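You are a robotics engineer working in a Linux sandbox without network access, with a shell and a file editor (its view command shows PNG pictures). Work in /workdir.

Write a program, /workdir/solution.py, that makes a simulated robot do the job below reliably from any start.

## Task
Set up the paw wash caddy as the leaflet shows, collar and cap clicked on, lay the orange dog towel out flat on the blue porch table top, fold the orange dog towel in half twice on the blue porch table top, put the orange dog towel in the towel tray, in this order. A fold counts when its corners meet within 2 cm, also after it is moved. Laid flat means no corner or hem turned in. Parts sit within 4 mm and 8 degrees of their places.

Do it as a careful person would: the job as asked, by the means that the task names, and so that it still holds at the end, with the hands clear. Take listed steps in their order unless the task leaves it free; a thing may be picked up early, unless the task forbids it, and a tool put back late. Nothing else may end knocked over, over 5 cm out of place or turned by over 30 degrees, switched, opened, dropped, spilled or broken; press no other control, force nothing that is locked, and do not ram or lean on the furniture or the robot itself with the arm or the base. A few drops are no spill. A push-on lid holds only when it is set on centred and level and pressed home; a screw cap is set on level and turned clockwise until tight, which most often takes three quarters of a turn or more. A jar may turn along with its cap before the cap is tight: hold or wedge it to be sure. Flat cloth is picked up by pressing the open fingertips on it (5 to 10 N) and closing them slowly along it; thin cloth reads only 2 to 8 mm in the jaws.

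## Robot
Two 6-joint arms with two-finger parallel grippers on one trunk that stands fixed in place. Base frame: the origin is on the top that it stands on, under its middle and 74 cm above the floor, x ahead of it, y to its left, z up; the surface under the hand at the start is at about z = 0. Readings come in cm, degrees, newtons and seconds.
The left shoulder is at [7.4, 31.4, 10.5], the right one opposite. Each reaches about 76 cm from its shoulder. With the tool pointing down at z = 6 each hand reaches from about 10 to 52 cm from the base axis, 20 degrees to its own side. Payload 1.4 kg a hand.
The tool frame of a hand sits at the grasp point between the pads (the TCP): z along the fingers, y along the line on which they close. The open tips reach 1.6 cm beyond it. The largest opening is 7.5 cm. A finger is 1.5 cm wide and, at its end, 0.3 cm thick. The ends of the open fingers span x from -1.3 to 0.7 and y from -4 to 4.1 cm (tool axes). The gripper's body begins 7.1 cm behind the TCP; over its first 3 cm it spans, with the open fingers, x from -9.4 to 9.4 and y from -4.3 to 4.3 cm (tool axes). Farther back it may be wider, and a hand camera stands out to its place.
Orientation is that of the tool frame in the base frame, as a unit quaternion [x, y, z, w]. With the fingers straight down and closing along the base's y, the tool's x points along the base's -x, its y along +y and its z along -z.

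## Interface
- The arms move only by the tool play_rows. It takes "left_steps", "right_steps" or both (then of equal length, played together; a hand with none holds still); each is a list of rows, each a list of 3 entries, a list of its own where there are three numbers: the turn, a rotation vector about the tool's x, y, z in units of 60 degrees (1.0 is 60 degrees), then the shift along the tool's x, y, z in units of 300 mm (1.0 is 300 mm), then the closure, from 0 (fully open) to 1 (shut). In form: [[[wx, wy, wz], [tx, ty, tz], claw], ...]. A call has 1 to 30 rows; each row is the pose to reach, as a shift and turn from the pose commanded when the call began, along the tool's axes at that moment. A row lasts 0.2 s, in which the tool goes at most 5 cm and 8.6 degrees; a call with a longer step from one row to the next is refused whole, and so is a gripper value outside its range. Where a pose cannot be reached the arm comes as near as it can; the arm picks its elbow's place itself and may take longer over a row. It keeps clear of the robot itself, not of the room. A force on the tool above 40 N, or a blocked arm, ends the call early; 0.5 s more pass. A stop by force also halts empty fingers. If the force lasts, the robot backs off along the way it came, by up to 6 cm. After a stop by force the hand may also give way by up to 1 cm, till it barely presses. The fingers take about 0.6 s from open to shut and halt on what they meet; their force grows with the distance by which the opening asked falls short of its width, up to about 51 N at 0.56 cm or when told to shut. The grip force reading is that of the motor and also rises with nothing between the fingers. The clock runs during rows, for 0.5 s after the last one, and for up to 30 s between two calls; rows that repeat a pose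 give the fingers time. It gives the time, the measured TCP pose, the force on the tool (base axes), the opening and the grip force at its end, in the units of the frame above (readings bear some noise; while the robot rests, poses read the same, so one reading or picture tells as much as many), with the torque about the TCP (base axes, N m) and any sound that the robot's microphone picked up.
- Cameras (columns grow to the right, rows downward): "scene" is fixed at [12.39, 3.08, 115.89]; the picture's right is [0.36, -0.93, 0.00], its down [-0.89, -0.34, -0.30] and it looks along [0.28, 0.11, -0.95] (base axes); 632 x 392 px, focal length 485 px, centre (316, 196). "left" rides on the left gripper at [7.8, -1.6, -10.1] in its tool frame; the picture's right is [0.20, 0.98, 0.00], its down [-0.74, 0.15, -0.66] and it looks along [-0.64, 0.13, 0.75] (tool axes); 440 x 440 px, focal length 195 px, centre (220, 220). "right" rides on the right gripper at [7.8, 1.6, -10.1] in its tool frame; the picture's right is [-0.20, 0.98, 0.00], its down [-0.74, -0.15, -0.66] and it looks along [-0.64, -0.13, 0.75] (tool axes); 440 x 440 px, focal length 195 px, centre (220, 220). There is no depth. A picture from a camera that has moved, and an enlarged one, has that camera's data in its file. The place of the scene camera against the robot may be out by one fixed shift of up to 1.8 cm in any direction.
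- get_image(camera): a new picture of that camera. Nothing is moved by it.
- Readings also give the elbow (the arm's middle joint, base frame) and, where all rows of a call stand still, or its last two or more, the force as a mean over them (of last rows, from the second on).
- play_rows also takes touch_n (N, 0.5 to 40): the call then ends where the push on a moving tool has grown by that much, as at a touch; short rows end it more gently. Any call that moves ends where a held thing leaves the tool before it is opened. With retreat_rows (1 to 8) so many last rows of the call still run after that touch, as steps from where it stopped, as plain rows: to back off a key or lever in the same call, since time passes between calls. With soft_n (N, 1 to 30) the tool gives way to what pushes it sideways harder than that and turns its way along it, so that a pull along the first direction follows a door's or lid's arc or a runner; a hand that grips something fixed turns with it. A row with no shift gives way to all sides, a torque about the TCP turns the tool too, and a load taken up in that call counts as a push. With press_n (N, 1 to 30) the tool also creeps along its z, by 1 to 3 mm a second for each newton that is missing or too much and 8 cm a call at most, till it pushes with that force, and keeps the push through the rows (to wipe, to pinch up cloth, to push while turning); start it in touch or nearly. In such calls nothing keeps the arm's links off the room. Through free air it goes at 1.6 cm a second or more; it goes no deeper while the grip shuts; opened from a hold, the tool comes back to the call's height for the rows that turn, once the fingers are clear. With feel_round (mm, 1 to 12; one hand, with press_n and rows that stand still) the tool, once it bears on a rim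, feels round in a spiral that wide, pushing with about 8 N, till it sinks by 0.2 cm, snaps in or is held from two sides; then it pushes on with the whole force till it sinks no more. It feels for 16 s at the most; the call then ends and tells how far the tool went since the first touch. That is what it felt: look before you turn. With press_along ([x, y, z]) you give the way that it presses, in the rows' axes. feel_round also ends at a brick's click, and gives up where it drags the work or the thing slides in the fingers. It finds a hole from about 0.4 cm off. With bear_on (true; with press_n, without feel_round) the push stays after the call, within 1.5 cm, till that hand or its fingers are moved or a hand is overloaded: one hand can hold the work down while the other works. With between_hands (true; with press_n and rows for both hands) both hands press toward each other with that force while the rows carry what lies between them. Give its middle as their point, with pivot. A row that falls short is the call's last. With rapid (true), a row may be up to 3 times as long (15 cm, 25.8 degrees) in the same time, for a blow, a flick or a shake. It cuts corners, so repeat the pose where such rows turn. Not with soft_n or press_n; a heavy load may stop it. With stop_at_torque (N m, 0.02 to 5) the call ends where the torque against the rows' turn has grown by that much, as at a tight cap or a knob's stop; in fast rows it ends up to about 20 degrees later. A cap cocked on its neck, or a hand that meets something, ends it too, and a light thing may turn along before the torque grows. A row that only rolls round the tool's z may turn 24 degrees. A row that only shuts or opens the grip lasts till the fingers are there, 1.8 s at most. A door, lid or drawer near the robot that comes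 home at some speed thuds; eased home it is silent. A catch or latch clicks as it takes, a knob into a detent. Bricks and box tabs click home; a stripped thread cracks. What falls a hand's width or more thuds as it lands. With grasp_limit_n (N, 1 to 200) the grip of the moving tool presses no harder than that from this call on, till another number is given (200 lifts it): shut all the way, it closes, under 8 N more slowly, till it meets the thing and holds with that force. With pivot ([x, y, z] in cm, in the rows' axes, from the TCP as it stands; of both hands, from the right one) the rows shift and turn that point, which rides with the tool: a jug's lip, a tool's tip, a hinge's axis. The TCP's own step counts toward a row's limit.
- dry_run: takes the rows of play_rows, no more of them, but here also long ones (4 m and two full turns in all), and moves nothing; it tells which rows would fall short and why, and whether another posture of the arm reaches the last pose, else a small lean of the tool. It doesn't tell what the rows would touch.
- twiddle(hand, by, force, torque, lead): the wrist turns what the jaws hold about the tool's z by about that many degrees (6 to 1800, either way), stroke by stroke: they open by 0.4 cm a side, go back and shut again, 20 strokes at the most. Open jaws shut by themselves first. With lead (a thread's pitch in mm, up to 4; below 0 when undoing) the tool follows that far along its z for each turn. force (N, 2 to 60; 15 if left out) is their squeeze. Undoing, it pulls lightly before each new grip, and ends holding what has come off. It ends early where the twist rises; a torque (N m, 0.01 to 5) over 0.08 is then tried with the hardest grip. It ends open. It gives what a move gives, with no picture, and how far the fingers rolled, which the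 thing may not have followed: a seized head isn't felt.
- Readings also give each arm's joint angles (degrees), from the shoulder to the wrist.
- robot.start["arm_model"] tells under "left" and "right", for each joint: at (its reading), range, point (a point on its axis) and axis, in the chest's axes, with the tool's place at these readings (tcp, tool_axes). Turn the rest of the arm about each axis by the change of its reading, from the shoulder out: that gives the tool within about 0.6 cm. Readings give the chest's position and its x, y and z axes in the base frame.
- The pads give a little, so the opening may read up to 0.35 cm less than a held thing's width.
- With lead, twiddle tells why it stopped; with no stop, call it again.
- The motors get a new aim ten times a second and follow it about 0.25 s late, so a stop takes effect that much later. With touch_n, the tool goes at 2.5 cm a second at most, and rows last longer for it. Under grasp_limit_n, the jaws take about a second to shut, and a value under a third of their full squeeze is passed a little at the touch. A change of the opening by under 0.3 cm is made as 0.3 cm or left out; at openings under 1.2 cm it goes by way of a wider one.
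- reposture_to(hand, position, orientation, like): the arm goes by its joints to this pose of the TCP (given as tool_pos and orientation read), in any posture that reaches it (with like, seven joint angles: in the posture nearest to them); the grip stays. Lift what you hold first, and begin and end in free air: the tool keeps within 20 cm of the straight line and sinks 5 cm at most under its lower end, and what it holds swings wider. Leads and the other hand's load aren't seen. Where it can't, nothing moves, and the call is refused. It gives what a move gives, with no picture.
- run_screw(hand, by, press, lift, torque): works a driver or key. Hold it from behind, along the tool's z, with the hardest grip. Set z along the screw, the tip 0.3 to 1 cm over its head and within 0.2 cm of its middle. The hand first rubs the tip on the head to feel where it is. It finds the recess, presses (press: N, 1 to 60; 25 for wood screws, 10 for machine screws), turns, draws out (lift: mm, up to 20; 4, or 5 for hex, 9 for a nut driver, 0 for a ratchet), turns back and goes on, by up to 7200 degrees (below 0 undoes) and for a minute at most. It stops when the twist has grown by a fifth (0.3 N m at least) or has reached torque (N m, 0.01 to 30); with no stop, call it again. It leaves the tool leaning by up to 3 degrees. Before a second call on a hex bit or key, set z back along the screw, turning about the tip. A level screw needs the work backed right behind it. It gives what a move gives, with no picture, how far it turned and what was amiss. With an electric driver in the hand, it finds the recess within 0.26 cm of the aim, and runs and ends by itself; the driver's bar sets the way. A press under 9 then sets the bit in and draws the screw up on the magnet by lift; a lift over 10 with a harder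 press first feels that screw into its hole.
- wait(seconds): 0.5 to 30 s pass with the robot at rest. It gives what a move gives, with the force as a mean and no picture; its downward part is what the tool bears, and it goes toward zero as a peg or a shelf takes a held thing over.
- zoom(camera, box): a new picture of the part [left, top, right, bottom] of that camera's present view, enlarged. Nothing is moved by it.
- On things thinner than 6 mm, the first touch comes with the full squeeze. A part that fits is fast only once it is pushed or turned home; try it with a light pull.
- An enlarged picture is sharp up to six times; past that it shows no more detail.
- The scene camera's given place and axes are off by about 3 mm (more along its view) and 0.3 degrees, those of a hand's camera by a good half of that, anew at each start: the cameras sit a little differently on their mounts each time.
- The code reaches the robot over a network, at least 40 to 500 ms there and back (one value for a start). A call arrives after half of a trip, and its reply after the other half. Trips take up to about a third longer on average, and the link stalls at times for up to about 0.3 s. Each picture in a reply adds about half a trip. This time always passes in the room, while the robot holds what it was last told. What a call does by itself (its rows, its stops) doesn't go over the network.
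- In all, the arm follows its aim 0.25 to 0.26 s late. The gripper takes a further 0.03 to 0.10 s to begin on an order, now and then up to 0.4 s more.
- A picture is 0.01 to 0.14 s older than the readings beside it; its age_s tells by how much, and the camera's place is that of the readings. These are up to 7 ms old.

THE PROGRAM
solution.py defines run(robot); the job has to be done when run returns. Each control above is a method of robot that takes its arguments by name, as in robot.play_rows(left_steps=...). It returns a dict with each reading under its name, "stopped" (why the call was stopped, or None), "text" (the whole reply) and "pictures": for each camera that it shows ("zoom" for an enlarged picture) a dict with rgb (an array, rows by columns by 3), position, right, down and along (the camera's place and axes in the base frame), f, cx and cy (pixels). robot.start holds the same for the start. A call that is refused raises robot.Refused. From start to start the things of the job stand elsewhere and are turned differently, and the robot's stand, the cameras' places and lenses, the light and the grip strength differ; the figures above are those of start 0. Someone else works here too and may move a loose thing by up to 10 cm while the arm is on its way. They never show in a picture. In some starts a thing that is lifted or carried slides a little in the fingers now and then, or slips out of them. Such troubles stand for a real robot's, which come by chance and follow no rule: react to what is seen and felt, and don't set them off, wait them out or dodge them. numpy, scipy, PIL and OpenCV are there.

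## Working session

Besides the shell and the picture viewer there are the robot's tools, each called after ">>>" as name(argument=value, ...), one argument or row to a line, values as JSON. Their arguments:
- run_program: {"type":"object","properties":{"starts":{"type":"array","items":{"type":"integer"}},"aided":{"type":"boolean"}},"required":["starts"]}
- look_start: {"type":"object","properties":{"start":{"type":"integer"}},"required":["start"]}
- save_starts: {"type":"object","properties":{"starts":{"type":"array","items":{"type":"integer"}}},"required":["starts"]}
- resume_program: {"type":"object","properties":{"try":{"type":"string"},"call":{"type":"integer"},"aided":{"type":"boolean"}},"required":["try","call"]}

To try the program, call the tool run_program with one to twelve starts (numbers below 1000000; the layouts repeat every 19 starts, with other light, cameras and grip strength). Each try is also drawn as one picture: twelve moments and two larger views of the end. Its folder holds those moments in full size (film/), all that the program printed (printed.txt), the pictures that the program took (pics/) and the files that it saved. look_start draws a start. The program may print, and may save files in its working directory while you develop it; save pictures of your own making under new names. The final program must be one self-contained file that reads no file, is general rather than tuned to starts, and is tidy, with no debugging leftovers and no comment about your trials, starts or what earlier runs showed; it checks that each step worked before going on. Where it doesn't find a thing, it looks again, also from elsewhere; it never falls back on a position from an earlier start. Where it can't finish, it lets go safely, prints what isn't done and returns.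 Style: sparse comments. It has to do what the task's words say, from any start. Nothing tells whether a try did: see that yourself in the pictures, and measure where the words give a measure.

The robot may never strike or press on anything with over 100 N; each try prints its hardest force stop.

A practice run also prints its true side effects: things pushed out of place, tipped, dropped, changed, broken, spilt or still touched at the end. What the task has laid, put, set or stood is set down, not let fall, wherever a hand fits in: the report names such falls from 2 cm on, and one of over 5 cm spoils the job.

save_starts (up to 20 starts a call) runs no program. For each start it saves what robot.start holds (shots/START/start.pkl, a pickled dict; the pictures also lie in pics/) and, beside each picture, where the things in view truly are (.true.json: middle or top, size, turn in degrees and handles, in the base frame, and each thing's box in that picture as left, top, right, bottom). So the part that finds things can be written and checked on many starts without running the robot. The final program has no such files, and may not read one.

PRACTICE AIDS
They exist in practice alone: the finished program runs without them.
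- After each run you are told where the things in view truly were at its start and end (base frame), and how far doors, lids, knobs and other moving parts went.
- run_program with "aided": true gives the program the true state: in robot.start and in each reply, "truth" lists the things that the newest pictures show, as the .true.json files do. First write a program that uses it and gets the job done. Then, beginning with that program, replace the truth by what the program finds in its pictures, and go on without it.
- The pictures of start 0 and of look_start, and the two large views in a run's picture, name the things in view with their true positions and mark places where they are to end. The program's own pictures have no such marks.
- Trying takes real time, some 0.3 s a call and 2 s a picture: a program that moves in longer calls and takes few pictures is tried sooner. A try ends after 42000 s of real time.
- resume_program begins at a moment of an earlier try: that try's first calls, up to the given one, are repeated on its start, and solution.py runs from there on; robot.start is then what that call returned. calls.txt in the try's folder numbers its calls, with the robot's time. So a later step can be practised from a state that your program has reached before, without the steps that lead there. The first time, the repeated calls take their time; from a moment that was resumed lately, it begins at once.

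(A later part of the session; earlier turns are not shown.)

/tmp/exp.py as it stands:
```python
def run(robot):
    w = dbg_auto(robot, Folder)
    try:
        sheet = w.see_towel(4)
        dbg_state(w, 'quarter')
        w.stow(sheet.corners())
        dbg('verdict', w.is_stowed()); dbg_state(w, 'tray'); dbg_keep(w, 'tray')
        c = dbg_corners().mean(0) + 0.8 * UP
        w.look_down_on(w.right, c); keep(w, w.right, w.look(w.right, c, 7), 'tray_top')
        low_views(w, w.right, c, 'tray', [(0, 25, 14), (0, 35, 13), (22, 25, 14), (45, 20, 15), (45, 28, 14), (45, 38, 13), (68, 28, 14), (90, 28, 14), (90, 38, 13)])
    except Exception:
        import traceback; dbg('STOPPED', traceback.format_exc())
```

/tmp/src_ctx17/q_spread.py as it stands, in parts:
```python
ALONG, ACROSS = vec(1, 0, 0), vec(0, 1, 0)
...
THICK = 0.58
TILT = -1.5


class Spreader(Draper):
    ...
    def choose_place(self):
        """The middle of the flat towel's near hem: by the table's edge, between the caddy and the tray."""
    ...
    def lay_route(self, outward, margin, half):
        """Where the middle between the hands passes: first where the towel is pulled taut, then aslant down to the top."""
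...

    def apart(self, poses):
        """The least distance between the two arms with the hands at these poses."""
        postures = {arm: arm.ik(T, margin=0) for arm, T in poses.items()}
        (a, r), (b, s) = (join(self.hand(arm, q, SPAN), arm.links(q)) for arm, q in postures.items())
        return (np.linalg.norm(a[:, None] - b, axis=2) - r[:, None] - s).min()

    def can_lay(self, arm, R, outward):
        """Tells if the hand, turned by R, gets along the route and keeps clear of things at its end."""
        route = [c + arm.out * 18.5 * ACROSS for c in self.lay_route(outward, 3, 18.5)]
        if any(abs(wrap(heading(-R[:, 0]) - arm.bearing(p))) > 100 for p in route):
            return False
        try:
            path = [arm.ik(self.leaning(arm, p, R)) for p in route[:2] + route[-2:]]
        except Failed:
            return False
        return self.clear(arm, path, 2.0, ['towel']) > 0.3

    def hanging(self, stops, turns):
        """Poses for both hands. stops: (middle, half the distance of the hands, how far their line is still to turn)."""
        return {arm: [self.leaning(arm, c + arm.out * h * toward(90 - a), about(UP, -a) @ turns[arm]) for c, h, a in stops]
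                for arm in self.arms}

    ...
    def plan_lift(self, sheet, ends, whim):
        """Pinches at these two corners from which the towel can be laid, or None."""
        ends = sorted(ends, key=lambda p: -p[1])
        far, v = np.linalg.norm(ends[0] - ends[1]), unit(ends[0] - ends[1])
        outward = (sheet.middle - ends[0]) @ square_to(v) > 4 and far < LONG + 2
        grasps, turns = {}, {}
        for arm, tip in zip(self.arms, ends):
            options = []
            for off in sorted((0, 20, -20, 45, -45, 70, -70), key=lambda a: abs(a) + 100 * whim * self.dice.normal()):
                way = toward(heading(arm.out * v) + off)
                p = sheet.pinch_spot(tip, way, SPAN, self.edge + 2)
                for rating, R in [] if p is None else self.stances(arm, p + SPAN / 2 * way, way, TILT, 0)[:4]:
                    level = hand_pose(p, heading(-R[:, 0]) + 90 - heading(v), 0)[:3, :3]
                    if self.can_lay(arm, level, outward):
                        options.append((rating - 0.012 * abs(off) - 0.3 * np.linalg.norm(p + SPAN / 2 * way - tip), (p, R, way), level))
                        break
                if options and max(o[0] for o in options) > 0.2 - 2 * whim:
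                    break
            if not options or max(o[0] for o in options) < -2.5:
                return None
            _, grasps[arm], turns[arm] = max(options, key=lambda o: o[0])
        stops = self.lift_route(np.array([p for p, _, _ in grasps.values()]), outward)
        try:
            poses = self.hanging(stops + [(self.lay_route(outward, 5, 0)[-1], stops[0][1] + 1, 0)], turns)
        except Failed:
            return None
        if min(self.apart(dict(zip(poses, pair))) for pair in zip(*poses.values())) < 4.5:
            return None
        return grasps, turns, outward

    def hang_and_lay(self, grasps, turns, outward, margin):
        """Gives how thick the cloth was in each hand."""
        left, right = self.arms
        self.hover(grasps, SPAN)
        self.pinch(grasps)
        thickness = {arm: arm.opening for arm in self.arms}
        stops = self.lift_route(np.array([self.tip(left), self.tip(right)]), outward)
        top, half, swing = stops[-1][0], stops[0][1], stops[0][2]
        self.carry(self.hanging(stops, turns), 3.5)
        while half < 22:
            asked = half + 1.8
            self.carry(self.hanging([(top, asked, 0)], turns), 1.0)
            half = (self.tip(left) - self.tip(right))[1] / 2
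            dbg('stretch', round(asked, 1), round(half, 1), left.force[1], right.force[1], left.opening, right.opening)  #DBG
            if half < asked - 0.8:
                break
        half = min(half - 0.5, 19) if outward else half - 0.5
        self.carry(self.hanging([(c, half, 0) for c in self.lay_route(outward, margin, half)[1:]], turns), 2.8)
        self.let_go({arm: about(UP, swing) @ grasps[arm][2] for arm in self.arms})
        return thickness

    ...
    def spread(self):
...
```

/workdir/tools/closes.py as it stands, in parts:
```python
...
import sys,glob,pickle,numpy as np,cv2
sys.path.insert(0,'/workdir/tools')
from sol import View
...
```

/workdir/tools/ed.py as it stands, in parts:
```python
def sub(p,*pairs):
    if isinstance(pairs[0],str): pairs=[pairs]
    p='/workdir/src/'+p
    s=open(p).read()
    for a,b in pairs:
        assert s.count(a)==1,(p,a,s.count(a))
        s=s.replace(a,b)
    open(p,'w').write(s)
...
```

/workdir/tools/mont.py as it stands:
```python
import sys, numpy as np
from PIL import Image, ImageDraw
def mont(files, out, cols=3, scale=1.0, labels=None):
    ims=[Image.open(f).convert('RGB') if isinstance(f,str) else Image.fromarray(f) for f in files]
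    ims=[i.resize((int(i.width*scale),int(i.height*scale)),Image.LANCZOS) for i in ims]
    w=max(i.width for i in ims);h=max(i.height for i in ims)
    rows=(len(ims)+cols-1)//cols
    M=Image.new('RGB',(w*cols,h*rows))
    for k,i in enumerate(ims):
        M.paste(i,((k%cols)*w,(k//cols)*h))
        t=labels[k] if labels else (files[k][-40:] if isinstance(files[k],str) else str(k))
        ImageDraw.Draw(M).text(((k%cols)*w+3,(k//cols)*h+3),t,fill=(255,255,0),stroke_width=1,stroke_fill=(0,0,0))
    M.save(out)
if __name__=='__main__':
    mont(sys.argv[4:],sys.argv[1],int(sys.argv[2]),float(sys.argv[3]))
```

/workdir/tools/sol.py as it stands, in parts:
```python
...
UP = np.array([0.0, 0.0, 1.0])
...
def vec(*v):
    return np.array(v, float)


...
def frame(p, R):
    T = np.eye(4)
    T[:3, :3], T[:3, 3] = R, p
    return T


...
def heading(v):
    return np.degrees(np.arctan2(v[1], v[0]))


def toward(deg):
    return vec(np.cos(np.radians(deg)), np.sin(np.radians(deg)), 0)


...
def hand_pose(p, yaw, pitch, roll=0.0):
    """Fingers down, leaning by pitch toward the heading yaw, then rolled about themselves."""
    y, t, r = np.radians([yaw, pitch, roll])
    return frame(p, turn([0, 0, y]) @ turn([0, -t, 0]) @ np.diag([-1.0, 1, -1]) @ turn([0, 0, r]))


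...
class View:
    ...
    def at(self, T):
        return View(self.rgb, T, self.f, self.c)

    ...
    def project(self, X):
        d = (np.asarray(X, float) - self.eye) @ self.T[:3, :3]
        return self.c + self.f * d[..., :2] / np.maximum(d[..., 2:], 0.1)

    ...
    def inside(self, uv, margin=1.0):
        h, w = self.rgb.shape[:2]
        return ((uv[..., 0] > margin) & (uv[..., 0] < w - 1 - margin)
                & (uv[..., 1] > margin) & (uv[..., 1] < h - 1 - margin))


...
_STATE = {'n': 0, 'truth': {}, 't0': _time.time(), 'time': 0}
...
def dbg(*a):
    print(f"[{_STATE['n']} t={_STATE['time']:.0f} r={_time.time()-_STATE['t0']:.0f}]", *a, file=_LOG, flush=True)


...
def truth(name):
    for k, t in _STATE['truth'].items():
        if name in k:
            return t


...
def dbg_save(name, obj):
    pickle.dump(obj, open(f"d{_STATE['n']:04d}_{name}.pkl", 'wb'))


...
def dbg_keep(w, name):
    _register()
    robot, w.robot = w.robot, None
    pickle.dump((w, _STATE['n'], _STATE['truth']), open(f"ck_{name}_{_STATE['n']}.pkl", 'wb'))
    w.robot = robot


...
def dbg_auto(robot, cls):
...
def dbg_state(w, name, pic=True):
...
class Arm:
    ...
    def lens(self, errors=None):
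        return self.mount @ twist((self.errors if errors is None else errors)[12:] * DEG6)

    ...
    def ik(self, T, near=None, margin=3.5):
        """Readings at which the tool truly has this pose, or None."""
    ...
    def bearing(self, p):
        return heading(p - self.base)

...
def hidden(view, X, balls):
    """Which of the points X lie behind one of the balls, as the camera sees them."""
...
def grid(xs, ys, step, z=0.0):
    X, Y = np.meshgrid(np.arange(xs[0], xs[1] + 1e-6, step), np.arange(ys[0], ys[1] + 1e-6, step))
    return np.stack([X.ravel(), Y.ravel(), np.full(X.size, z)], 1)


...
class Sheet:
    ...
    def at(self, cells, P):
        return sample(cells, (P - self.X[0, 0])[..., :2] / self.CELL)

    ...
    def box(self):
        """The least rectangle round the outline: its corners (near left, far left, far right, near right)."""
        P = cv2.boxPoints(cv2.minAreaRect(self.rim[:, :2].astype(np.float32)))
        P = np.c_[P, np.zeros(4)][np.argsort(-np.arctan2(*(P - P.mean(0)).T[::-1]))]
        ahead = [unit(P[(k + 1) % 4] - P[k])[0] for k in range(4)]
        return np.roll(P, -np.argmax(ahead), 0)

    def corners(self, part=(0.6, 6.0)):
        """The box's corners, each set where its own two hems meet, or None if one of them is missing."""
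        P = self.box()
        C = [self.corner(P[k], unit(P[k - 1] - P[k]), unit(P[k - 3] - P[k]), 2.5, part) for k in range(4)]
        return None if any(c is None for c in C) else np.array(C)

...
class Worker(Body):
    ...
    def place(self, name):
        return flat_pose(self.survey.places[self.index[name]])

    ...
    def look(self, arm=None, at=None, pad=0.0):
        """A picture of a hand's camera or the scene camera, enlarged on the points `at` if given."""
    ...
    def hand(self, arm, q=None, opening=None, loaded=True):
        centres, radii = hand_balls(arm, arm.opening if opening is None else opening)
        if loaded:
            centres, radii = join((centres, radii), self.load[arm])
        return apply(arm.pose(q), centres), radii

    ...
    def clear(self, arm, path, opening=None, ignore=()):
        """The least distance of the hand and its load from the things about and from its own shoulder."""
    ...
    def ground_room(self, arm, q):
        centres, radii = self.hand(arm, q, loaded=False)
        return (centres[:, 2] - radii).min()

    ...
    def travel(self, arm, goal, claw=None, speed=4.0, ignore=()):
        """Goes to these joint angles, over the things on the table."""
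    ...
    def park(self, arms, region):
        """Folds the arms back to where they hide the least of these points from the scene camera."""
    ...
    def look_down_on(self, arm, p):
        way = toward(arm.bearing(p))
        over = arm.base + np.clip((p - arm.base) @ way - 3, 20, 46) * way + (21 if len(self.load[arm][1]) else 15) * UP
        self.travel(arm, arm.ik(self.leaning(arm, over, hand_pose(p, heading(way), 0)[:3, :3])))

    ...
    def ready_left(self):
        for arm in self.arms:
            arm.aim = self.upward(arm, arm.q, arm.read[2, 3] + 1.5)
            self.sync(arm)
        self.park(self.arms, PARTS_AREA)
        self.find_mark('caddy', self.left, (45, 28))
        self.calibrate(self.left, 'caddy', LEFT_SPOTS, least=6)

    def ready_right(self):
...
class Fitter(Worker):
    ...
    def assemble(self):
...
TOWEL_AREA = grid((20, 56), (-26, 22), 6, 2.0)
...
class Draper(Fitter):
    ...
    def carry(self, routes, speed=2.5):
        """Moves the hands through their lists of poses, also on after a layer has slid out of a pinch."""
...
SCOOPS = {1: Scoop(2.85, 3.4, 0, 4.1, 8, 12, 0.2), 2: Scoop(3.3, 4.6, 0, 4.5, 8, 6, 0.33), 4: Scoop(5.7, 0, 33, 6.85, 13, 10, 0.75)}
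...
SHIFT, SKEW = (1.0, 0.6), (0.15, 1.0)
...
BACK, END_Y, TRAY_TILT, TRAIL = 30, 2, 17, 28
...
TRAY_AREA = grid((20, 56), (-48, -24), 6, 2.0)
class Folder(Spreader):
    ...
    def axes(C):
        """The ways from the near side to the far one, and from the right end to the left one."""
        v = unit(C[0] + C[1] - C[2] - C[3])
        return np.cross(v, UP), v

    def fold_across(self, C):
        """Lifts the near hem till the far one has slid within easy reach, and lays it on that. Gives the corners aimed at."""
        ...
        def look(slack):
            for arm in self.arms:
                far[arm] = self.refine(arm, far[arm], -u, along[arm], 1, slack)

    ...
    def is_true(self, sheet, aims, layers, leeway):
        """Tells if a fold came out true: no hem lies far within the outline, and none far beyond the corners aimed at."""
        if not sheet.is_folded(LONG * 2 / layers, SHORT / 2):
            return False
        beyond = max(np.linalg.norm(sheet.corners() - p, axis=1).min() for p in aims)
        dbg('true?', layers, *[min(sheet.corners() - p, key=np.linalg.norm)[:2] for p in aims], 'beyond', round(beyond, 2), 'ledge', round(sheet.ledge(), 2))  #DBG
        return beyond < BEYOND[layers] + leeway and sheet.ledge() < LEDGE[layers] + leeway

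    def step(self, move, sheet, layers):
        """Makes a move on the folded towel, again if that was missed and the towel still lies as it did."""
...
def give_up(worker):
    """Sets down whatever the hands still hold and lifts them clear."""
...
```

View /workdir/v/a.png

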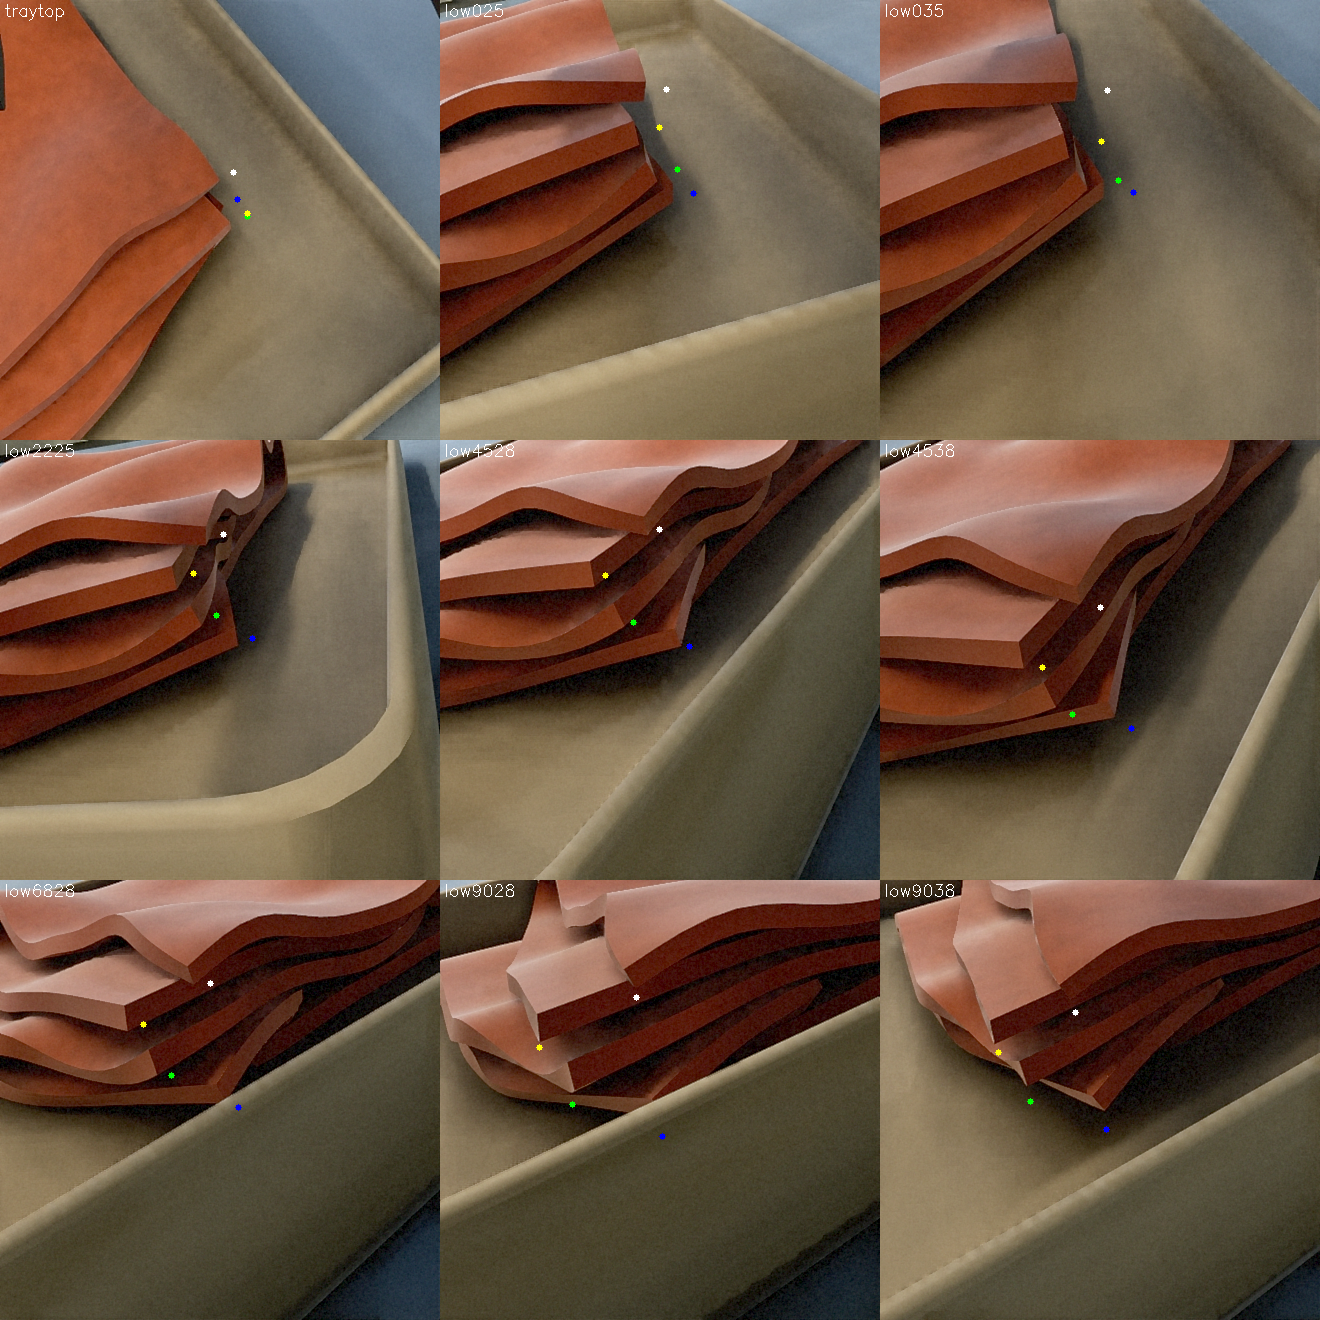

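```bash
cd /workdir && cat > /tmp/e.py <<'E'
import sys; sys.path.insert(0,'/workdir/tools')
from ed import sub,cut
sub('q_spread.py',
 ("""    def apart(self, poses):""",
  '''    def comb_route(self):
        """A way outward on which the lower hem first sinks past the table's edge and is then drawn up over it."""
        x, end = max(16.0, self.edge - 3), self.lay_route(True, 0, 0)[-1]
        return [vec(d, end[1], z) for d, z in ((x + 7, 28.5), (x + 2.5, 25), (x, 19), (x + 9, 20), (end[0] - 14, 13), (end[0] - 5, 4))] + [end]

    def apart(self, poses):'''),
 ('''    def can_lay(self, arm, R, outward):
        """Tells if the hand, turned by R, gets along the route and keeps clear of things at its end."""
        route = [c + arm.out * 18.5 * ACROSS for c in self.lay_route(outward, 3, 18.5)]
''','''    def can_lay(self, arm, R, route):
        """Tells if the hand, turned by R, gets along the route and keeps clear of things at its end."""
        route = [c + arm.out * 18.5 * ACROSS for c in route]
'''),
 ("for p in route[:2] + route[-2:]]","for p in route[:3] + route[-2:]]"),
 ("if self.can_lay(arm, level, outward):","if self.can_lay(arm, level, self.lay_route(outward, 3, 18.5)):"),
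 ("""        half = min(half - 0.5, 19) if outward else half - 0.5
        self.carry(self.hanging([(c, half, 0) for c in self.lay_route(outward, margin, half)[1:]], turns), 2.8)
""","""        route = self.comb_route()
        if COMB and self.edge > 17.5 and 17 < half < 20.7 and all(self.can_lay(arm, turns[arm], route) for arm in self.arms):
            half = min(half - 0.5, 19)
            dbg('comb')  #DBG
        else:
            half = min(half - 0.5, 19) if outward else half - 0.5
            route = self.lay_route(outward, margin, half)[1:]
        self.carry(self.hanging([(c, half, 0) for c in route], turns), 2.8)
"""),
 ("TILT = -1.5\n","TILT = -1.5\nCOMB = True\n"))
E
python3 /tmp/e.py; cat tools/lifts.py; ls runs/137*/ck_spread* | wc -l; grep -h -E "pair|stretch|flat\?|TOWEL flat|resumed" runs/137_start134/log.txt | cut -c1-170 | head -60
```

```text
"""table of spread lifts: truth before, pair, grips, truth after"""
import sys,re,glob,ast,numpy as np
def lifts(run):
    out=[];cur=None
    for l in open(run+'/log.txt'):
        m=re.match(r'\[(\d+) .*?\] towel (\[\[.*\]\]) open (\S+)',l)
        if m:
            c=np.array(ast.literal_eval(m[2]))
            if cur and 'ends' in cur: cur['after']=c;cur['open2']=float(m[3]);cur['call2']=int(m[1]);out.append(cur)
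            cur=dict(run=run,call=int(m[1]),c=c,open=float(m[3]),failed=False)
        if not cur: continue
        m=re.match(r'\[(\d+) .*?\] pair (\S+) \[(.*?)\] \[(.*?)\] \S+ (\w+)',l)
        if m and m[5]!='None': cur.update(rating=float(m[2]),ends=np.array([m[3].split(),m[4].split()],float),way=m[5])
        m=re.match(r'\[(\d+) .*?\] grip (\S+) (\S+)$',l)
        if m: cur.setdefault('grip',(float(m[2]),float(m[3])))
        if 'FAILED' in l: cur['failed']=True
    for o in out:
        ids=[]
        for p in o['ends']:
            d=np.linalg.norm(o['c'][:,:2]-p[:2],axis=1); ids.append(int(d.argmin()) if d.min()<4.5 else -1)
        o['ids']=ids
        s=set(ids)
        o['kind']='none' if s=={-1} else 'one' if -1 in s or len(s)==1 else 'diag' if abs(ids[0]-ids[1])==2 else 'short' if s in({0,1},{2,3}) else 'long'
        a=o['after']; L=np.linalg.norm(a-np.roll(a,-1,0),axis=1); D=np.linalg.norm(a[:2]-a[2:],axis=1)
        o['flat']=bool(np.all(np.abs(L-[27.3,41.4,27.3,41.4])<1.8) and D.min()>47.6)
    return out
if __name__=='__main__':
    L=[o for r in sorted(glob.glob('/workdir/runs/*')) if int(r.split('/')[-1][:3])>=int(sys.argv[1]) and glob.glob(r+'/log.txt') for o in lifts(r)]
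    print(len(L),'lifts',sum(o['failed'] for o in L),'failed', len({o['run'] for o in L}),'runs')
    for lo,hi in((0,.33),(.33,.5),(.5,.7),(.7,.85),(.85,1.1)):
      for k in('long','short','diag','one','none'):
        for w in('toward','outward'):
            S=[o for o in L if lo<=o['open']<hi and o['kind']==k and o['way']==w]
            G=[o for o in S if not o['failed']]
            if G:
                o2=np.array([o['open2'] for o in G])
                print(f'open {lo}-{hi} {k:5s} {w:7s} n={len(S):3d} miss={len(S)-len(G):2d} flat={sum(o["flat"] for o in G):3d} >.8={np.sum(o2>.8):3d} >.7={np.sum(o2>.7):3d} med={np.median(o2):.2f}')
243
[322 t=417 r=636] pair 3.6 [51.85  4.6   0.  ] [ 37.  -19.4   0. ] 28.222730201027506 toward
[350 t=471 r=833] pair 3.1 [33.25  2.5   0.  ] [ 49.15 -14.6    0.  ] 23.349946466747962 None
[350 t=471 r=835] pair 3.0 [33.25  2.5   0.  ] [ 33.85 -20.9    0.  ] 23.40769104375717 None
[350 t=471 r=837] pair 2.4 [50.8  -8.75  0.  ] [ 33.85 -20.9    0.  ] 20.854855549727468 None
[350 t=471 r=839] pair 2.4 [33.25  2.5   0.  ] [50.8  -8.75  0.  ] 20.846222679420823 None
[350 t=471 r=841] pair 2.3 [ 49.15 -14.6    0.  ] [ 33.85 -20.9    0.  ] 16.54629867976522 None
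[350 t=471 r=845] pair 1.9 [49.45  2.35  0.  ] [ 49.15 -14.6    0.  ] 16.952654659373987 None
[350 t=471 r=846] pair 1.8 [33.25  2.5   0.  ] [51.25 -0.8   0.  ] 18.300000000000036 None
[350 t=471 r=847] pair 1.7 [33.25  2.5   0.  ] [49.45  2.35  0.  ] 16.200694429560766 None
[350 t=471 r=849] pair 0.1 [49.45  2.35  0.  ] [ 33.85 -20.9    0.  ] 27.998616037225677 None
[350 t=471 r=851] pair -0.1 [51.25 -0.8   0.  ] [ 33.85 -20.9    0.  ] 26.58514622867427 outward
[359 t=512 r=942] stretch 11.3 11.4 -1.1 1.3 0.68 0.4
[360 t=514 r=948] stretch 13.2 13.2 -0.8 0.5 0.7 0.4
[361 t=515 r=953] stretch 15.0 14.7 -1.3 2.3 0.7 0.4
[362 t=516 r=960] stretch 16.5 15.9 -3.7 3.6 0.7 0.4
[363 t=517 r=965] stretch 17.7 16.4 -6.0 5.4 0.7 0.4
[369 t=534 r=1013] pair 5.1 [27.1  11.05  0.  ] [ 52.  -19.4   0. ] 39.334622154025894 toward
[378 t=561 r=1092] stretch 18.0 17.8 -1.7 1.6 0.4 0.55
[379 t=563 r=1098] stretch 19.6 18.2 -4.1 3.6 0.4 0.55
[390 t=589 r=1144] flat? [[23.4, 20.4], [50.5, 19.6], [46.1, -21.7], [20.7, -20.5]] [-1.86 -0.21 -0.38  0.2 ] 0.41 0.56 0.83 0.977
[390 t=589 r=1146] pair 5.3 [50.2 19.6  0. ] [ 46.   -21.65   0.  ] 41.46326687563304 outward
[399 t=613 r=1206] stretch 18.2 17.4 -4.8 3.5 0.44 0.51
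[400 t=614 r=1210] stretch 19.2 17.6 -5.6 5.9 0.44 0.53
[410 t=641 r=1250] flat? [[26.5, 19.5], [53.2, 19.0], [53.3, -22.4], [26.0, -22.3]] [-0.53 -0.02  0.09  0.43] 0.28 0.52 0.33 1.014
[411 t=641 r=1250] TOWEL flat [[26.2, 18.7, 0.3], [53.2, 18.6, 0.3], [53.4, -22.6, 0.3], [26.3, -22.7, 0.4]] top 0.8
[511 t=811 r=1645] flat? [[28.7, -28.2], [50.7, -24.3], [53.8, -39.5], [33.9, -43.0]] [-11.85 -11.63 -21.18 -19.12] 0.45 1.34 0.27 0.31
[511 t=811 r=1646] pair 3.3 [ 29.05 -28.55   0.  ] [ 54.25 -39.35   0.  ] 27.416783181110084 None
[511 t=811 r=1646] pair 3.3 [ 51.55 -24.95   0.  ] [ 29.05 -28.55   0.  ] 22.786180022109935 None
[511 t=811 r=1647] pair 3.1 [ 51.55 -24.95   0.  ] [ 34.15 -42.8    0.  ] 24.927545005475277 None
[511 t=811 r=1648] pair 3.0 [ 37.45 -24.5    0.  ] [ 54.25 -39.35   0.  ] 22.42236606605104 None
[511 t=811 r=1649] pair 2.6 [ 54.25 -39.35   0.  ] [ 34.15 -42.8    0.  ] 20.393932921337214 None
[511 t=811 r=1649] pair 2.4 [ 37.45 -24.5    0.  ] [ 34.15 -42.8    0.  ] 18.595160660773914 None
[511 t=811 r=1650] pair 2.3 [ 37.45 -24.5    0.  ] [ 51.55 -24.95   0.  ] 14.107179023461807 None
[511 t=811 r=1651] pair 2.2 [ 51.55 -24.95   0.  ] [ 54.25 -39.35   0.  ] 14.650938536489603 None
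[511 t=811 r=1652] pair 2.0 [ 29.05 -28.55   0.  ] [ 34.15 -42.8    0.  ] 15.135141228280503 None
[526 t=862 r=1774] flat? [[25.1, -7.9], [48.0, 11.9], [58.0, 2.4], [33.0, -16.9]] [-15.33 -13.5  -11.13  -9.86] 0.55 0.39 0.14 0.368
[526 t=862 r=1776] pair 5.6 [57.7  2.2  0. ] [ 33.25 -16.55   0.  ] 30.8117672326661 outward
[535 t=890 r=1862] stretch 13.6 12.4 -6.0 5.3 0.63 0.34
[541 t=907 r=1906] pair 3.4 [41.8  18.85  0.  ] [ 52.6  -17.15   0.  ] 37.58510343207765 toward
[550 t=933 r=1973] stretch 16.4 16.0 -1.2 1.4 0.8 0.51
[551 t=934 r=1980] stretch 17.8 16.5 -3.4 3.2 0.8 0.53
[561 t=960 r=2033] pair 4.1 [29.95 23.35  0.  ] [ 46.15 -10.4    0.  ] 37.436646484427264 outward
[570 t=984 r=2090] stretch 16.6 16.5 -0.9 0.6 0.42 0.46
[571 t=985 r=2094] stretch 18.3 18.2 -1.9 1.2 0.42 0.46
[572 t=986 r=2097] stretch 20.0 19.6 -2.9 2.4 0.42 0.47
[573 t=987 r=2100] stretch 21.4 20.5 -4.8 3.5 0.42 0.47
[583 t=1017 r=2166] pair 3.2 [52.15 19.75  0.  ] [ 30.25 -14.45   0.  ] 40.61095911204241 toward
[599 t=1054 r=2266] stretch 17.7 16.7 -3.1 2.9 0.44 0.51
[609 t=1079 r=2308] pair 5.4 [37.6  22.15  0.  ] [ 47.65 -18.65   0.  ] 42.01954902185374 outward
[618 t=1102 r=2374] stretch 18.8 18.0 -4.1 3.7 0.29 0.27
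[625 t=1118 r=2410] pair 4.7 [30.7 21.1  0. ] [ 26.2 -20.3   0. ] 41.643847084533 toward
[634 t=1143 r=2465] stretch 18.5 17.2 -3.7 4.0 0.3 0.47
[644 t=1169 r=2501] flat? [[22.8, 18.2], [46.8, 21.2], [47.8, -21.2], [22.8, -21.2]] [-3.19 -2.25 -1.96  0.98] 0.28 1.06 0.53 0.92
[644 t=1169 r=2503] pair 6.0 [46.6  20.95  0.  ] [ 47.65 -21.35   0.  ] 42.313029908055114 outward
[653 t=1194 r=2573] stretch 18.7 17.6 -5.1 5.1 0.42 0.51
[659 t=1211 r=2616] flat? [[28.0, 19.3], [53.3, 19.4], [53.8, -22.7], [27.8, -22.4]] [-2.02 -1.28  0.29  0.7 ] 1.95 2.98 0.57 0.996
[659 t=1211 r=2618] pair 5.5 [28.  19.3  0. ] [ 28.   -22.25   0.  ] 41.549999999999606 toward
[668 t=1236 r=2689] stretch 18.5 17.1 -3.4 3.1 0.3 0.46
[678 t=1262 r=2726] flat? [[22.8, 18.1], [49.4, 20.8], [50.1, -21.6], [22.8, -20.9]] [-0.57 -0.04 -2.4   0.96] 0.39 0.97 0.52 0.997
[679 t=1262 r=2726] TOWEL flat [[50.1, -21.7, 0.3], [22.9, -21.2, 0.8], [22.7, 17.9, 0.8], [49.2, 19.9, 0.3]] top 1.5
```

```bash
cd /workdir && sed -i 's/17 < half < 20.7/15.8 < half < 19.6/' src/q_spread.py && cat > lab/b3.py <<'E'
LIMIT, SEED, CYCLES = 5200, 3, 99


class TimeUp(BaseException):
    pass


def draw(rng):
    global SHIFT, SKEW, BACK, OVER, TRAY_TILT, COMB, TRAIL
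    U = lambda a, b: round(float(rng.uniform(a, b)), 2)
    P = dict(shl=U(0.8, 1.1), shr=U(0.45, 0.7), o0=U(0.6, 1.3), o1=U(0.5, 1.0), d4=U(5.3, 6.1), tt=U(8, 24), comb=int(rng.random() < 0.8))
    SHIFT, OVER, TRAY_TILT, COMB = (P['shl'], P['shr']), (P['o0'], P['o1']), P['tt'], P['comb']
    SCOOPS[4] = SCOOPS[4]._replace(depth=P['d4'], span=P['d4'] + 1.15)
    return P


def view_from(w, arm, c, az, el, dist):
    eye = c - dist * (np.cos(np.radians(el)) * toward(az) - np.sin(np.radians(el)) * UP)
    tries = sorted((abs(a) + 2 * abs(b), a, b) for a in range(-50, 51, 10) for b in (0, -8, 8, -16, -24))
    for _, a, b in tries:
        R = hand_pose(eye, az + a, 86 - el + b)[:3, :3]
        T = frame(eye - R @ arm.lens()[:3, 3], R)
        view = w.cameras[arm.side].at(T @ arm.lens())
        if not view.inside(view.project(c), 50) or (c - eye) @ view.T[:3, 2] < 3:
            continue
        q = arm.ik(T, margin=5)
        if q is not None and w.clear(arm, [q], None, ['towel']) > 1.5 and w.ground_room(arm, q) > 4.5 and not hidden(view, c + grid((-2, 2), (-2, 2), 2), w.hand(arm, q)).any():
            return q, a, b


def all_round(w, arm, c, inward, name):
    C, views = np.array(truth('dog towel')['own_corners']), []
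    plan = [(0, 85, 20), (0, 55, 16)] + [(d, 33, 14) for d in (-90, -68, -45, -22, 0, 22, 45, 68, 90)]
    try:
        for d, el, dist in plan:
            az = inward + d if el < 80 else arm.bearing(c)
            got = view_from(w, arm, c, az, el, dist)
            if got:
                w.travel(arm, got[0], 0, ignore=['towel'])
                v = w.look(arm, c, 6)
                views.append((d, el, cv2.imencode('.png', v.rgb)[1], v.T, v.f, v.c))
        w.look_down_on(arm, c)
    except Failed as why:
        dbg('no view', why)
    dbg('views', name, [v[:2] for v in views], 'moved', np.abs(np.array(truth('dog towel')['own_corners']) - C).max().round(1))
    dbg_save('round_' + name, dict(views=views, c=c, inward=inward, C=np.array(truth('dog towel')['own_corners']), table=w.tables.get(arm.side), tray=w.place('tray')))


def spread_of(pairs=None):
    c = np.array(truth('dog towel')['own_corners'])[:, :2]
    d = np.linalg.norm(c[:, None] - c, axis=2)
    return d.max() if pairs is None else np.sort(d, 1)[:, 1].max()


class Lab(Folder):
    def see_towel(self, layers=1, area=TOWEL_AREA):
        if layers == 1 and _time.time() - _STATE['t0'] > LIMIT:
            raise TimeUp
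        return super().see_towel(layers, area)


def cycle(w, P, rng):
    dbg('PARAMS0', P)
    sheet = w.spread()
    dbg('PARAMS', P); dbg_state(w, 'flat'); dbg_keep(w, 'flat')
    aims = w.fold_across(sheet.corners())
    sheet = w.see_towel(2); dbg_state(w, 'half'); dbg_keep(w, 'half'); dbg('verdict', w.is_true(sheet, aims, 2, 0))
    dbg('AIMS', np.array(aims).round(2).tolist())
    if sheet.corners() is None:
        return
    if rng.random() < 0.5 or CYCLES == 1:
        u, v = w.axes(sheet.corners())
        for arm, p in zip(w.arms, sheet.corners()[1:3]):
            all_round(w, arm, p + 0.7 * UP, heading(-u - arm.out * v), 'half_' + arm.side)
            w.park([arm], TOWEL_AREA)
    if spread_of(2) > 3.3:
        return
    aims = w.step(w.fold_along, sheet, 2)
    sheet = w.see_towel(4); dbg_state(w, 'quarter'); dbg_keep(w, 'quarter'); dbg('verdict', w.is_true(sheet, aims, 4, 0))
    dbg('AIMS', np.array(aims).round(2).tolist())
    if sheet.corners() is None:
        return
    u, v = w.axes(sheet.corners())
    all_round(w, w.right, sheet.corners()[2] + 1.3 * UP, heading(v - u), 'quarter')
    if spread_of() > 3.3:
        return
    w.step(w.stow, sheet, 4)
    sheet = w.see_towel(4, TRAY_AREA); dbg_state(w, 'tray'); dbg_keep(w, 'tray')
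    C = sheet.corners()
    C = sheet.box() if C is None else C
    dbg('in tray', C[:, :2].round(1).tolist(), sheet.area)
    u, v = w.axes(C)
    all_round(w, w.right, C[3] + 1.7 * UP, heading(u + v), 'tray')


def run(robot):
    resumed = robot.start['time'] > 1
    w = dbg_auto(robot, Lab) if resumed else Lab(robot)
    rng = np.random.default_rng(int(abs(np.sum(w.cameras['scene'].eye)) * 1000) + SEED)
    try:
        if not resumed:
            w.ready_left(); w.assemble(); w.ready_right(); dbg_keep(w, 'both'); w.choose_place()
        for k in range(CYCLES):
            P = draw(rng)
            if CYCLES == 1:
                globals()['COMB'] = 1
            try:
                cycle(w, P, rng)
            except Failed as why:
                dbg('FAILED cycle', why)
    except TimeUp:
        dbg('time up')
    except Exception:
        import traceback; dbg('STOPPED', traceback.format_exc()); print('stopped')
    give_up(w)
E
sed 's/^LIMIT, SEED, CYCLES = .*/LIMIT, SEED, CYCLES = 1800, 3, 1/' lab/b3.py > /tmp/exp.py; python3 tools/build.py /tmp/exp.py; ls runs/141*/ck*; sed -n 1,12p runs/141*/calls.txt; tail -3 runs/141*/calls.txt; cat /tmp/sm.py | head -40
```

```text
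2898 lines
runs/141_start134/ck_tray_504.pkl
1 0.8 s reposture_to
2 1.7 s reposture_to
3 5.1 s play_rows
4 7.8 s play_rows
5 7.8 s get_image
6 8.2 s zoom
7 12.2 s play_rows
8 12.3 s zoom
9 14.4 s play_rows
10 14.5 s zoom
11 18.4 s play_rows
12 18.5 s zoom
520 814.3 s zoom
521 815.7 s play_rows
522 815.8 s zoom
import sys; sys.path.insert(0,'/workdir/tools')
from smoke import *
import itertools
sol.dbg=lambda *a:None
for f in ['/workdir/runs/134_start122/ck_both_309.pkl' if 0 else glob.glob('/workdir/runs/134_start122/ck_both*')[0], glob.glob('/workdir/runs/062_start105/ck_both*')[0]]:
    w=fake(f); w.fence_tray()
    t=time.time(); s=w.see_towel(); print('flat',s.is_flat(),s.corners()[:,:2].round(2).tolist(),s.plain.mean(),time.time()-t)
    for d4,tt in itertools.product((4.9,6.3),(0,30)):
        SCOOPS[4]=SCOOPS[4]._replace(depth=d4,span=d4+1.15); sol.TRAY_TILT=tt
        w.cloth=0.8; w.rect=lambda:((24,38),(1,22)); w.left.claw=w.right.claw=0
        s=w.see_towel(4)
        try: w.stow(s.corners()); print('stow ok',d4,tt)
        except Failed as e: print('stow',d4,tt,e)
    w.rect=lambda:((30,50),(-42,-28)); s=w.see_towel()
    t=time.time()
    try: w.next_lift(s,[],0); print('fetch ok',time.time()-t)
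    except Failed as e: print('fetch',e)
    print(w.moved('tray'),w.moved('caddy'))
    w.choose_place(); print(w.edge)
```

>>> resume_program(
  try="141_start134",
  call=504,
  aided=true,
)

```text
start 134: the program ran to its end; ended at 1270 s after 238 calls; force stops 0; side effects: none; picture: runs/142_start134/film.png
truly, at the start (base frame, cm): paw washer middle [35.4, 25.7, 4.1], turned -41.0 degrees; paw soap middle [37.3, 17.8, 5.0], turned -82.0 degrees; paw balm stick middle [24.9, 28.3, 3.8], turned 156.0 degrees; mud brush middle [42.4, 42.4, 3.5], turned 105.0 degrees; bristle liner middle [32.1, 35.5, 4.5], turned -106.0 degrees; splash collar middle [28.6, 49.1, 1.4], turned -148.0 degrees; balm cap middle [42.7, 52.8, 1.1], turned -133.0 degrees; orange dog towel middle [42.1, -5.3, 2.3], its own corners [[46.0, -7.9, 0.3], [51.5, 2.0, 0.3], [47.5, -4.9, 6.5], [37.0, -19.8, 0.5]], 25% lying open; blue porch table top top [57.5, 0.0, 0.0], turned -180.0 degrees; tray top [40.0, -35.0, 0.4], turned -90.0 degrees; towel tray middle [40.0, -35.0, 1.5], turned -90.0 degrees; paw wash caddy middle [50.0, 29.5, 1.5], turned -90.0 degrees
truly, at the end (base frame, cm): paw washer middle [53.3, 32.7, 4.6], turned 11.0 degrees; paw soap middle [54.2, 25.3, 5.5], turned -68.0 degrees; paw balm stick middle [46.2, 25.1, 4.3], turned 115.0 degrees; mud brush middle [45.5, 32.8, 4.0], turned 90.0 degrees; bristle liner middle [53.4, 32.7, 5.4], turned -114.0 degrees; splash collar middle [53.3, 32.7, 8.9], turned 175.0 degrees; balm cap middle [46.2, 25.1, 7.5], turned -172.0 degrees; orange dog towel middle [42.1, -33.6, 1.7], its own corners [[32.5, -39.5, 1.3], [32.2, -38.9, 1.8], [32.0, -38.8, 2.4], [33.9, -40.5, 2.1]], 26% lying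 open; blue porch table top top [57.5, 0.0, 0.0], turned -180.0 degrees; tray top [40.0, -35.0, 0.4], turned -90.0 degrees; towel tray middle [40.0, -35.0, 1.5], turned -90.0 degrees; paw wash caddy middle [50.1, 29.5, 1.5], turned -90.0 degrees; leaflet middle [72.4, 24.0, 13.3], turned -96.0 degrees
```

```bash
cd /workdir && grep -E "pair.*(toward|outward)|comb|flat\?|TOWEL (flat|half|quarter|tray)|A-B|views|FAILED|STOPPED|in tray|\] towel|grip" runs/142*/log.txt | cut -c1-210; python3 tools/mont.py v/a.png 6 1 $(ls runs/142*/d*sheet.jpg)
```

```text
[504 t=0 r=158] PARAMS0 {'shl': 0.89, 'shr': 0.55, 'o0': 0.67, 'o1': 0.98, 'd4': 5.78, 'tt': 16.02, 'comb': 0}
[513 t=809 r=170] towel [[32.1, -40.7, 2.9], [33.3, -41.0, 3.2], [33.4, -41.2, 1.1], [32.4, -40.9, 2.0]] open 0.26 top 4.1
[513 t=809 r=170] flat? [[28.5, -28.0], [51.0, -24.7], [52.9, -40.8], [32.7, -42.5]] [-12.16 -11.06 -21.14 -18.67] 0.91 3.6 0.25 0.325
[519 t=837 r=238] grip 0.65
[528 t=859 r=300] towel [[38.9, -13.5, 0.3], [31.3, -16.4, 0.3], [49.1, 1.1, 0.6], [46.8, -5.2, 0.3]] open 0.32 top 6.5
[528 t=859 r=302] pair 4.6 [45.55 11.5   0.  ] [ 31.   -15.95   0.  ] 31.06774855054654 toward
[535 t=878 r=344] grip 0.47 0.67
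[540 t=890 r=393] comb
[551 t=920 r=446] towel [[54.7, -24.7, 0.3], [44.9, -24.7, 0.8], [58.6, 13.6, 0.3], [37.7, 6.4, 1.1]] open 0.49 top 3.3
[551 t=920 r=448] pair 5.4 [52.   17.65  0.  ] [ 37.75 -21.5    0.  ] 41.662753149545594 toward
[558 t=940 r=488] grip 0.32 0.74
[571 t=975 r=569] towel [[43.6, -20.3, 0.3], [32.6, -23.1, 0.3], [33.7, 17.9, 0.9], [37.0, 20.8, 0.3]] open 0.63 top 2.1
[571 t=975 r=570] pair 5.1 [36.7  21.25  0.  ] [ 43.45 -19.7    0.  ] 41.5025902806074 outward
[578 t=992 r=604] grip 0.42 0.49
[580 t=997 r=625] comb
[587 t=1016 r=664] towel [[52.9, -22.7, 0.7], [26.9, -23.0, 0.8], [26.2, 18.6, 0.4], [53.1, 18.3, 0.7]] open 0.97 top 1.2
[587 t=1016 r=664] flat? [[26.3, 19.3], [53.4, 19.0], [52.8, -22.2], [26.8, -22.5]] [-1.38 -0.19 -0.21  0.34] 0.27 0.34 0.39 1.0
[587 t=1016 r=664] PARAMS {'shl': 0.89, 'shr': 0.55, 'o0': 0.67, 'o1': 0.98, 'd4': 5.78, 'tt': 16.02, 'comb': 0}
[588 t=1016 r=665] TOWEL flat [[52.9, -22.7, 0.7], [26.9, -23.0, 0.8], [26.2, 18.6, 0.4], [53.1, 18.3, 0.7]] top 1.2
[598 t=1037 r=696] grip 0.27 0.36
[625 t=1075 r=765] towel [[37.6, -21.6, 0.8], [37.2, -21.4, 1.2], [36.8, 18.1, 1.0], [36.9, 19.5, 0.7]] open 0.51 top 2.0
[626 t=1075 r=766] TOWEL half [[37.6, -21.6, 0.8], [37.2, -21.4, 1.2], [36.8, 18.1, 1.0], [36.9, 19.5, 0.7]] top 2.0
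[626 t=1075 r=766]    A-B [ 0.4 -0.2] D-C [0.1 1.4]
[639 t=1096 r=785] views half_left [(0, 85), (0, 55), (22, 33), (45, 33), (68, 33), (90, 33)] moved 0.0
[655 t=1125 r=813] views half_right [(0, 85), (0, 55), (-90, 33), (-68, 33), (-45, 33), (-22, 33), (0, 33)] moved 0.0
[664 t=1141 r=850] grip 0.55
[680 t=1164 r=930] towel [[36.9, 0.1, 0.6], [36.4, 0.4, 1.1], [36.0, -0.2, 1.8], [37.0, 1.4, 2.0]] open 0.26 top 6.0
[681 t=1164 r=931] TOWEL quarter [[36.9, 0.1, 0.6], [36.4, 0.4, 1.1], [36.0, -0.2, 1.8], [37.0, 1.4, 2.0]] top 6.0
[681 t=1164 r=931]    A-B [ 0.5 -0.3] D-C [1.  1.6] B-C [0.4 0.6] A-D [-0.1 -1.3] max 1.89
[694 t=1190 r=955] views quarter [(0, 55), (-90, 33), (-68, 33), (-45, 33), (-22, 33), (0, 33)] moved 0.0
[703 t=1200 r=991] grip 0.87
[720 t=1241 r=1133] towel [[32.5, -39.5, 1.3], [32.2, -38.9, 1.8], [32.0, -38.8, 2.4], [33.9, -40.5, 2.1]] open 0.26 top 4.0
[721 t=1241 r=1133] TOWEL tray [[32.5, -39.5, 1.3], [32.2, -38.9, 1.8], [32.0, -38.8, 2.4], [33.9, -40.5, 2.1]] top 4.0
[721 t=1241 r=1133]    A-B [ 0.3 -0.6] D-C [ 1.9 -1.7] B-C [ 0.2 -0.1] A-D [-1.4  1. ] max 2.55
[721 t=1241 r=1133] in tray [[31.8, -25.8], [51.5, -24.7], [53.5, -40.8], [31.9, -40.1]] 310.86
[742 t=1270 r=1165] views tray [(0, 85), (0, 55), (-90, 33), (-68, 33), (-45, 33), (-22, 33), (0, 33), (22, 33), (45, 33), (68, 33)] moved 0.0
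```

View /workdir/v/a.png

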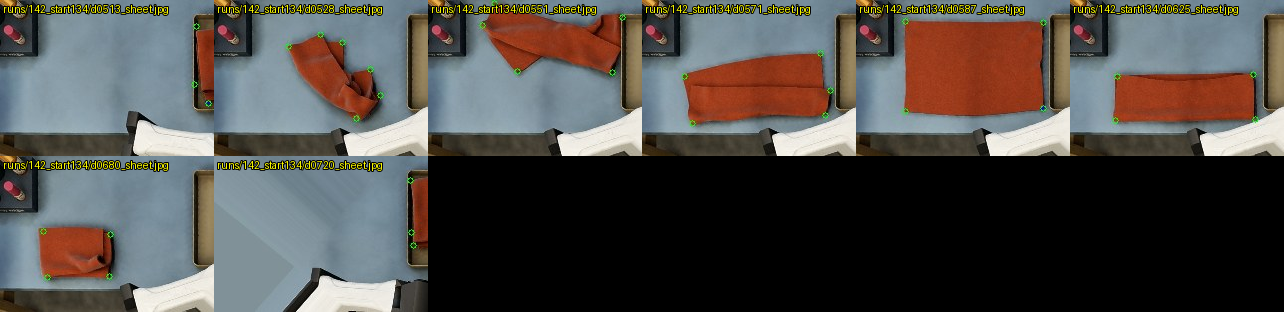

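```bash
cd /workdir && python3 - <<'E'
import sys; sys.path.insert(0,'/workdir/tools')
from ed import sub
sub('q_spread.py',("        if COMB and self.edge > 17.5 and 15.8 < half < 19.6 and all(","        long_hem = stops[0][1] > 14.5 and 15.8 < half < 19.6\n        if COMB and long_hem and self.edge > 17.5 and all("))
E
python3 tools/build.py lab/b3.py
```

```text
2899 lines
```

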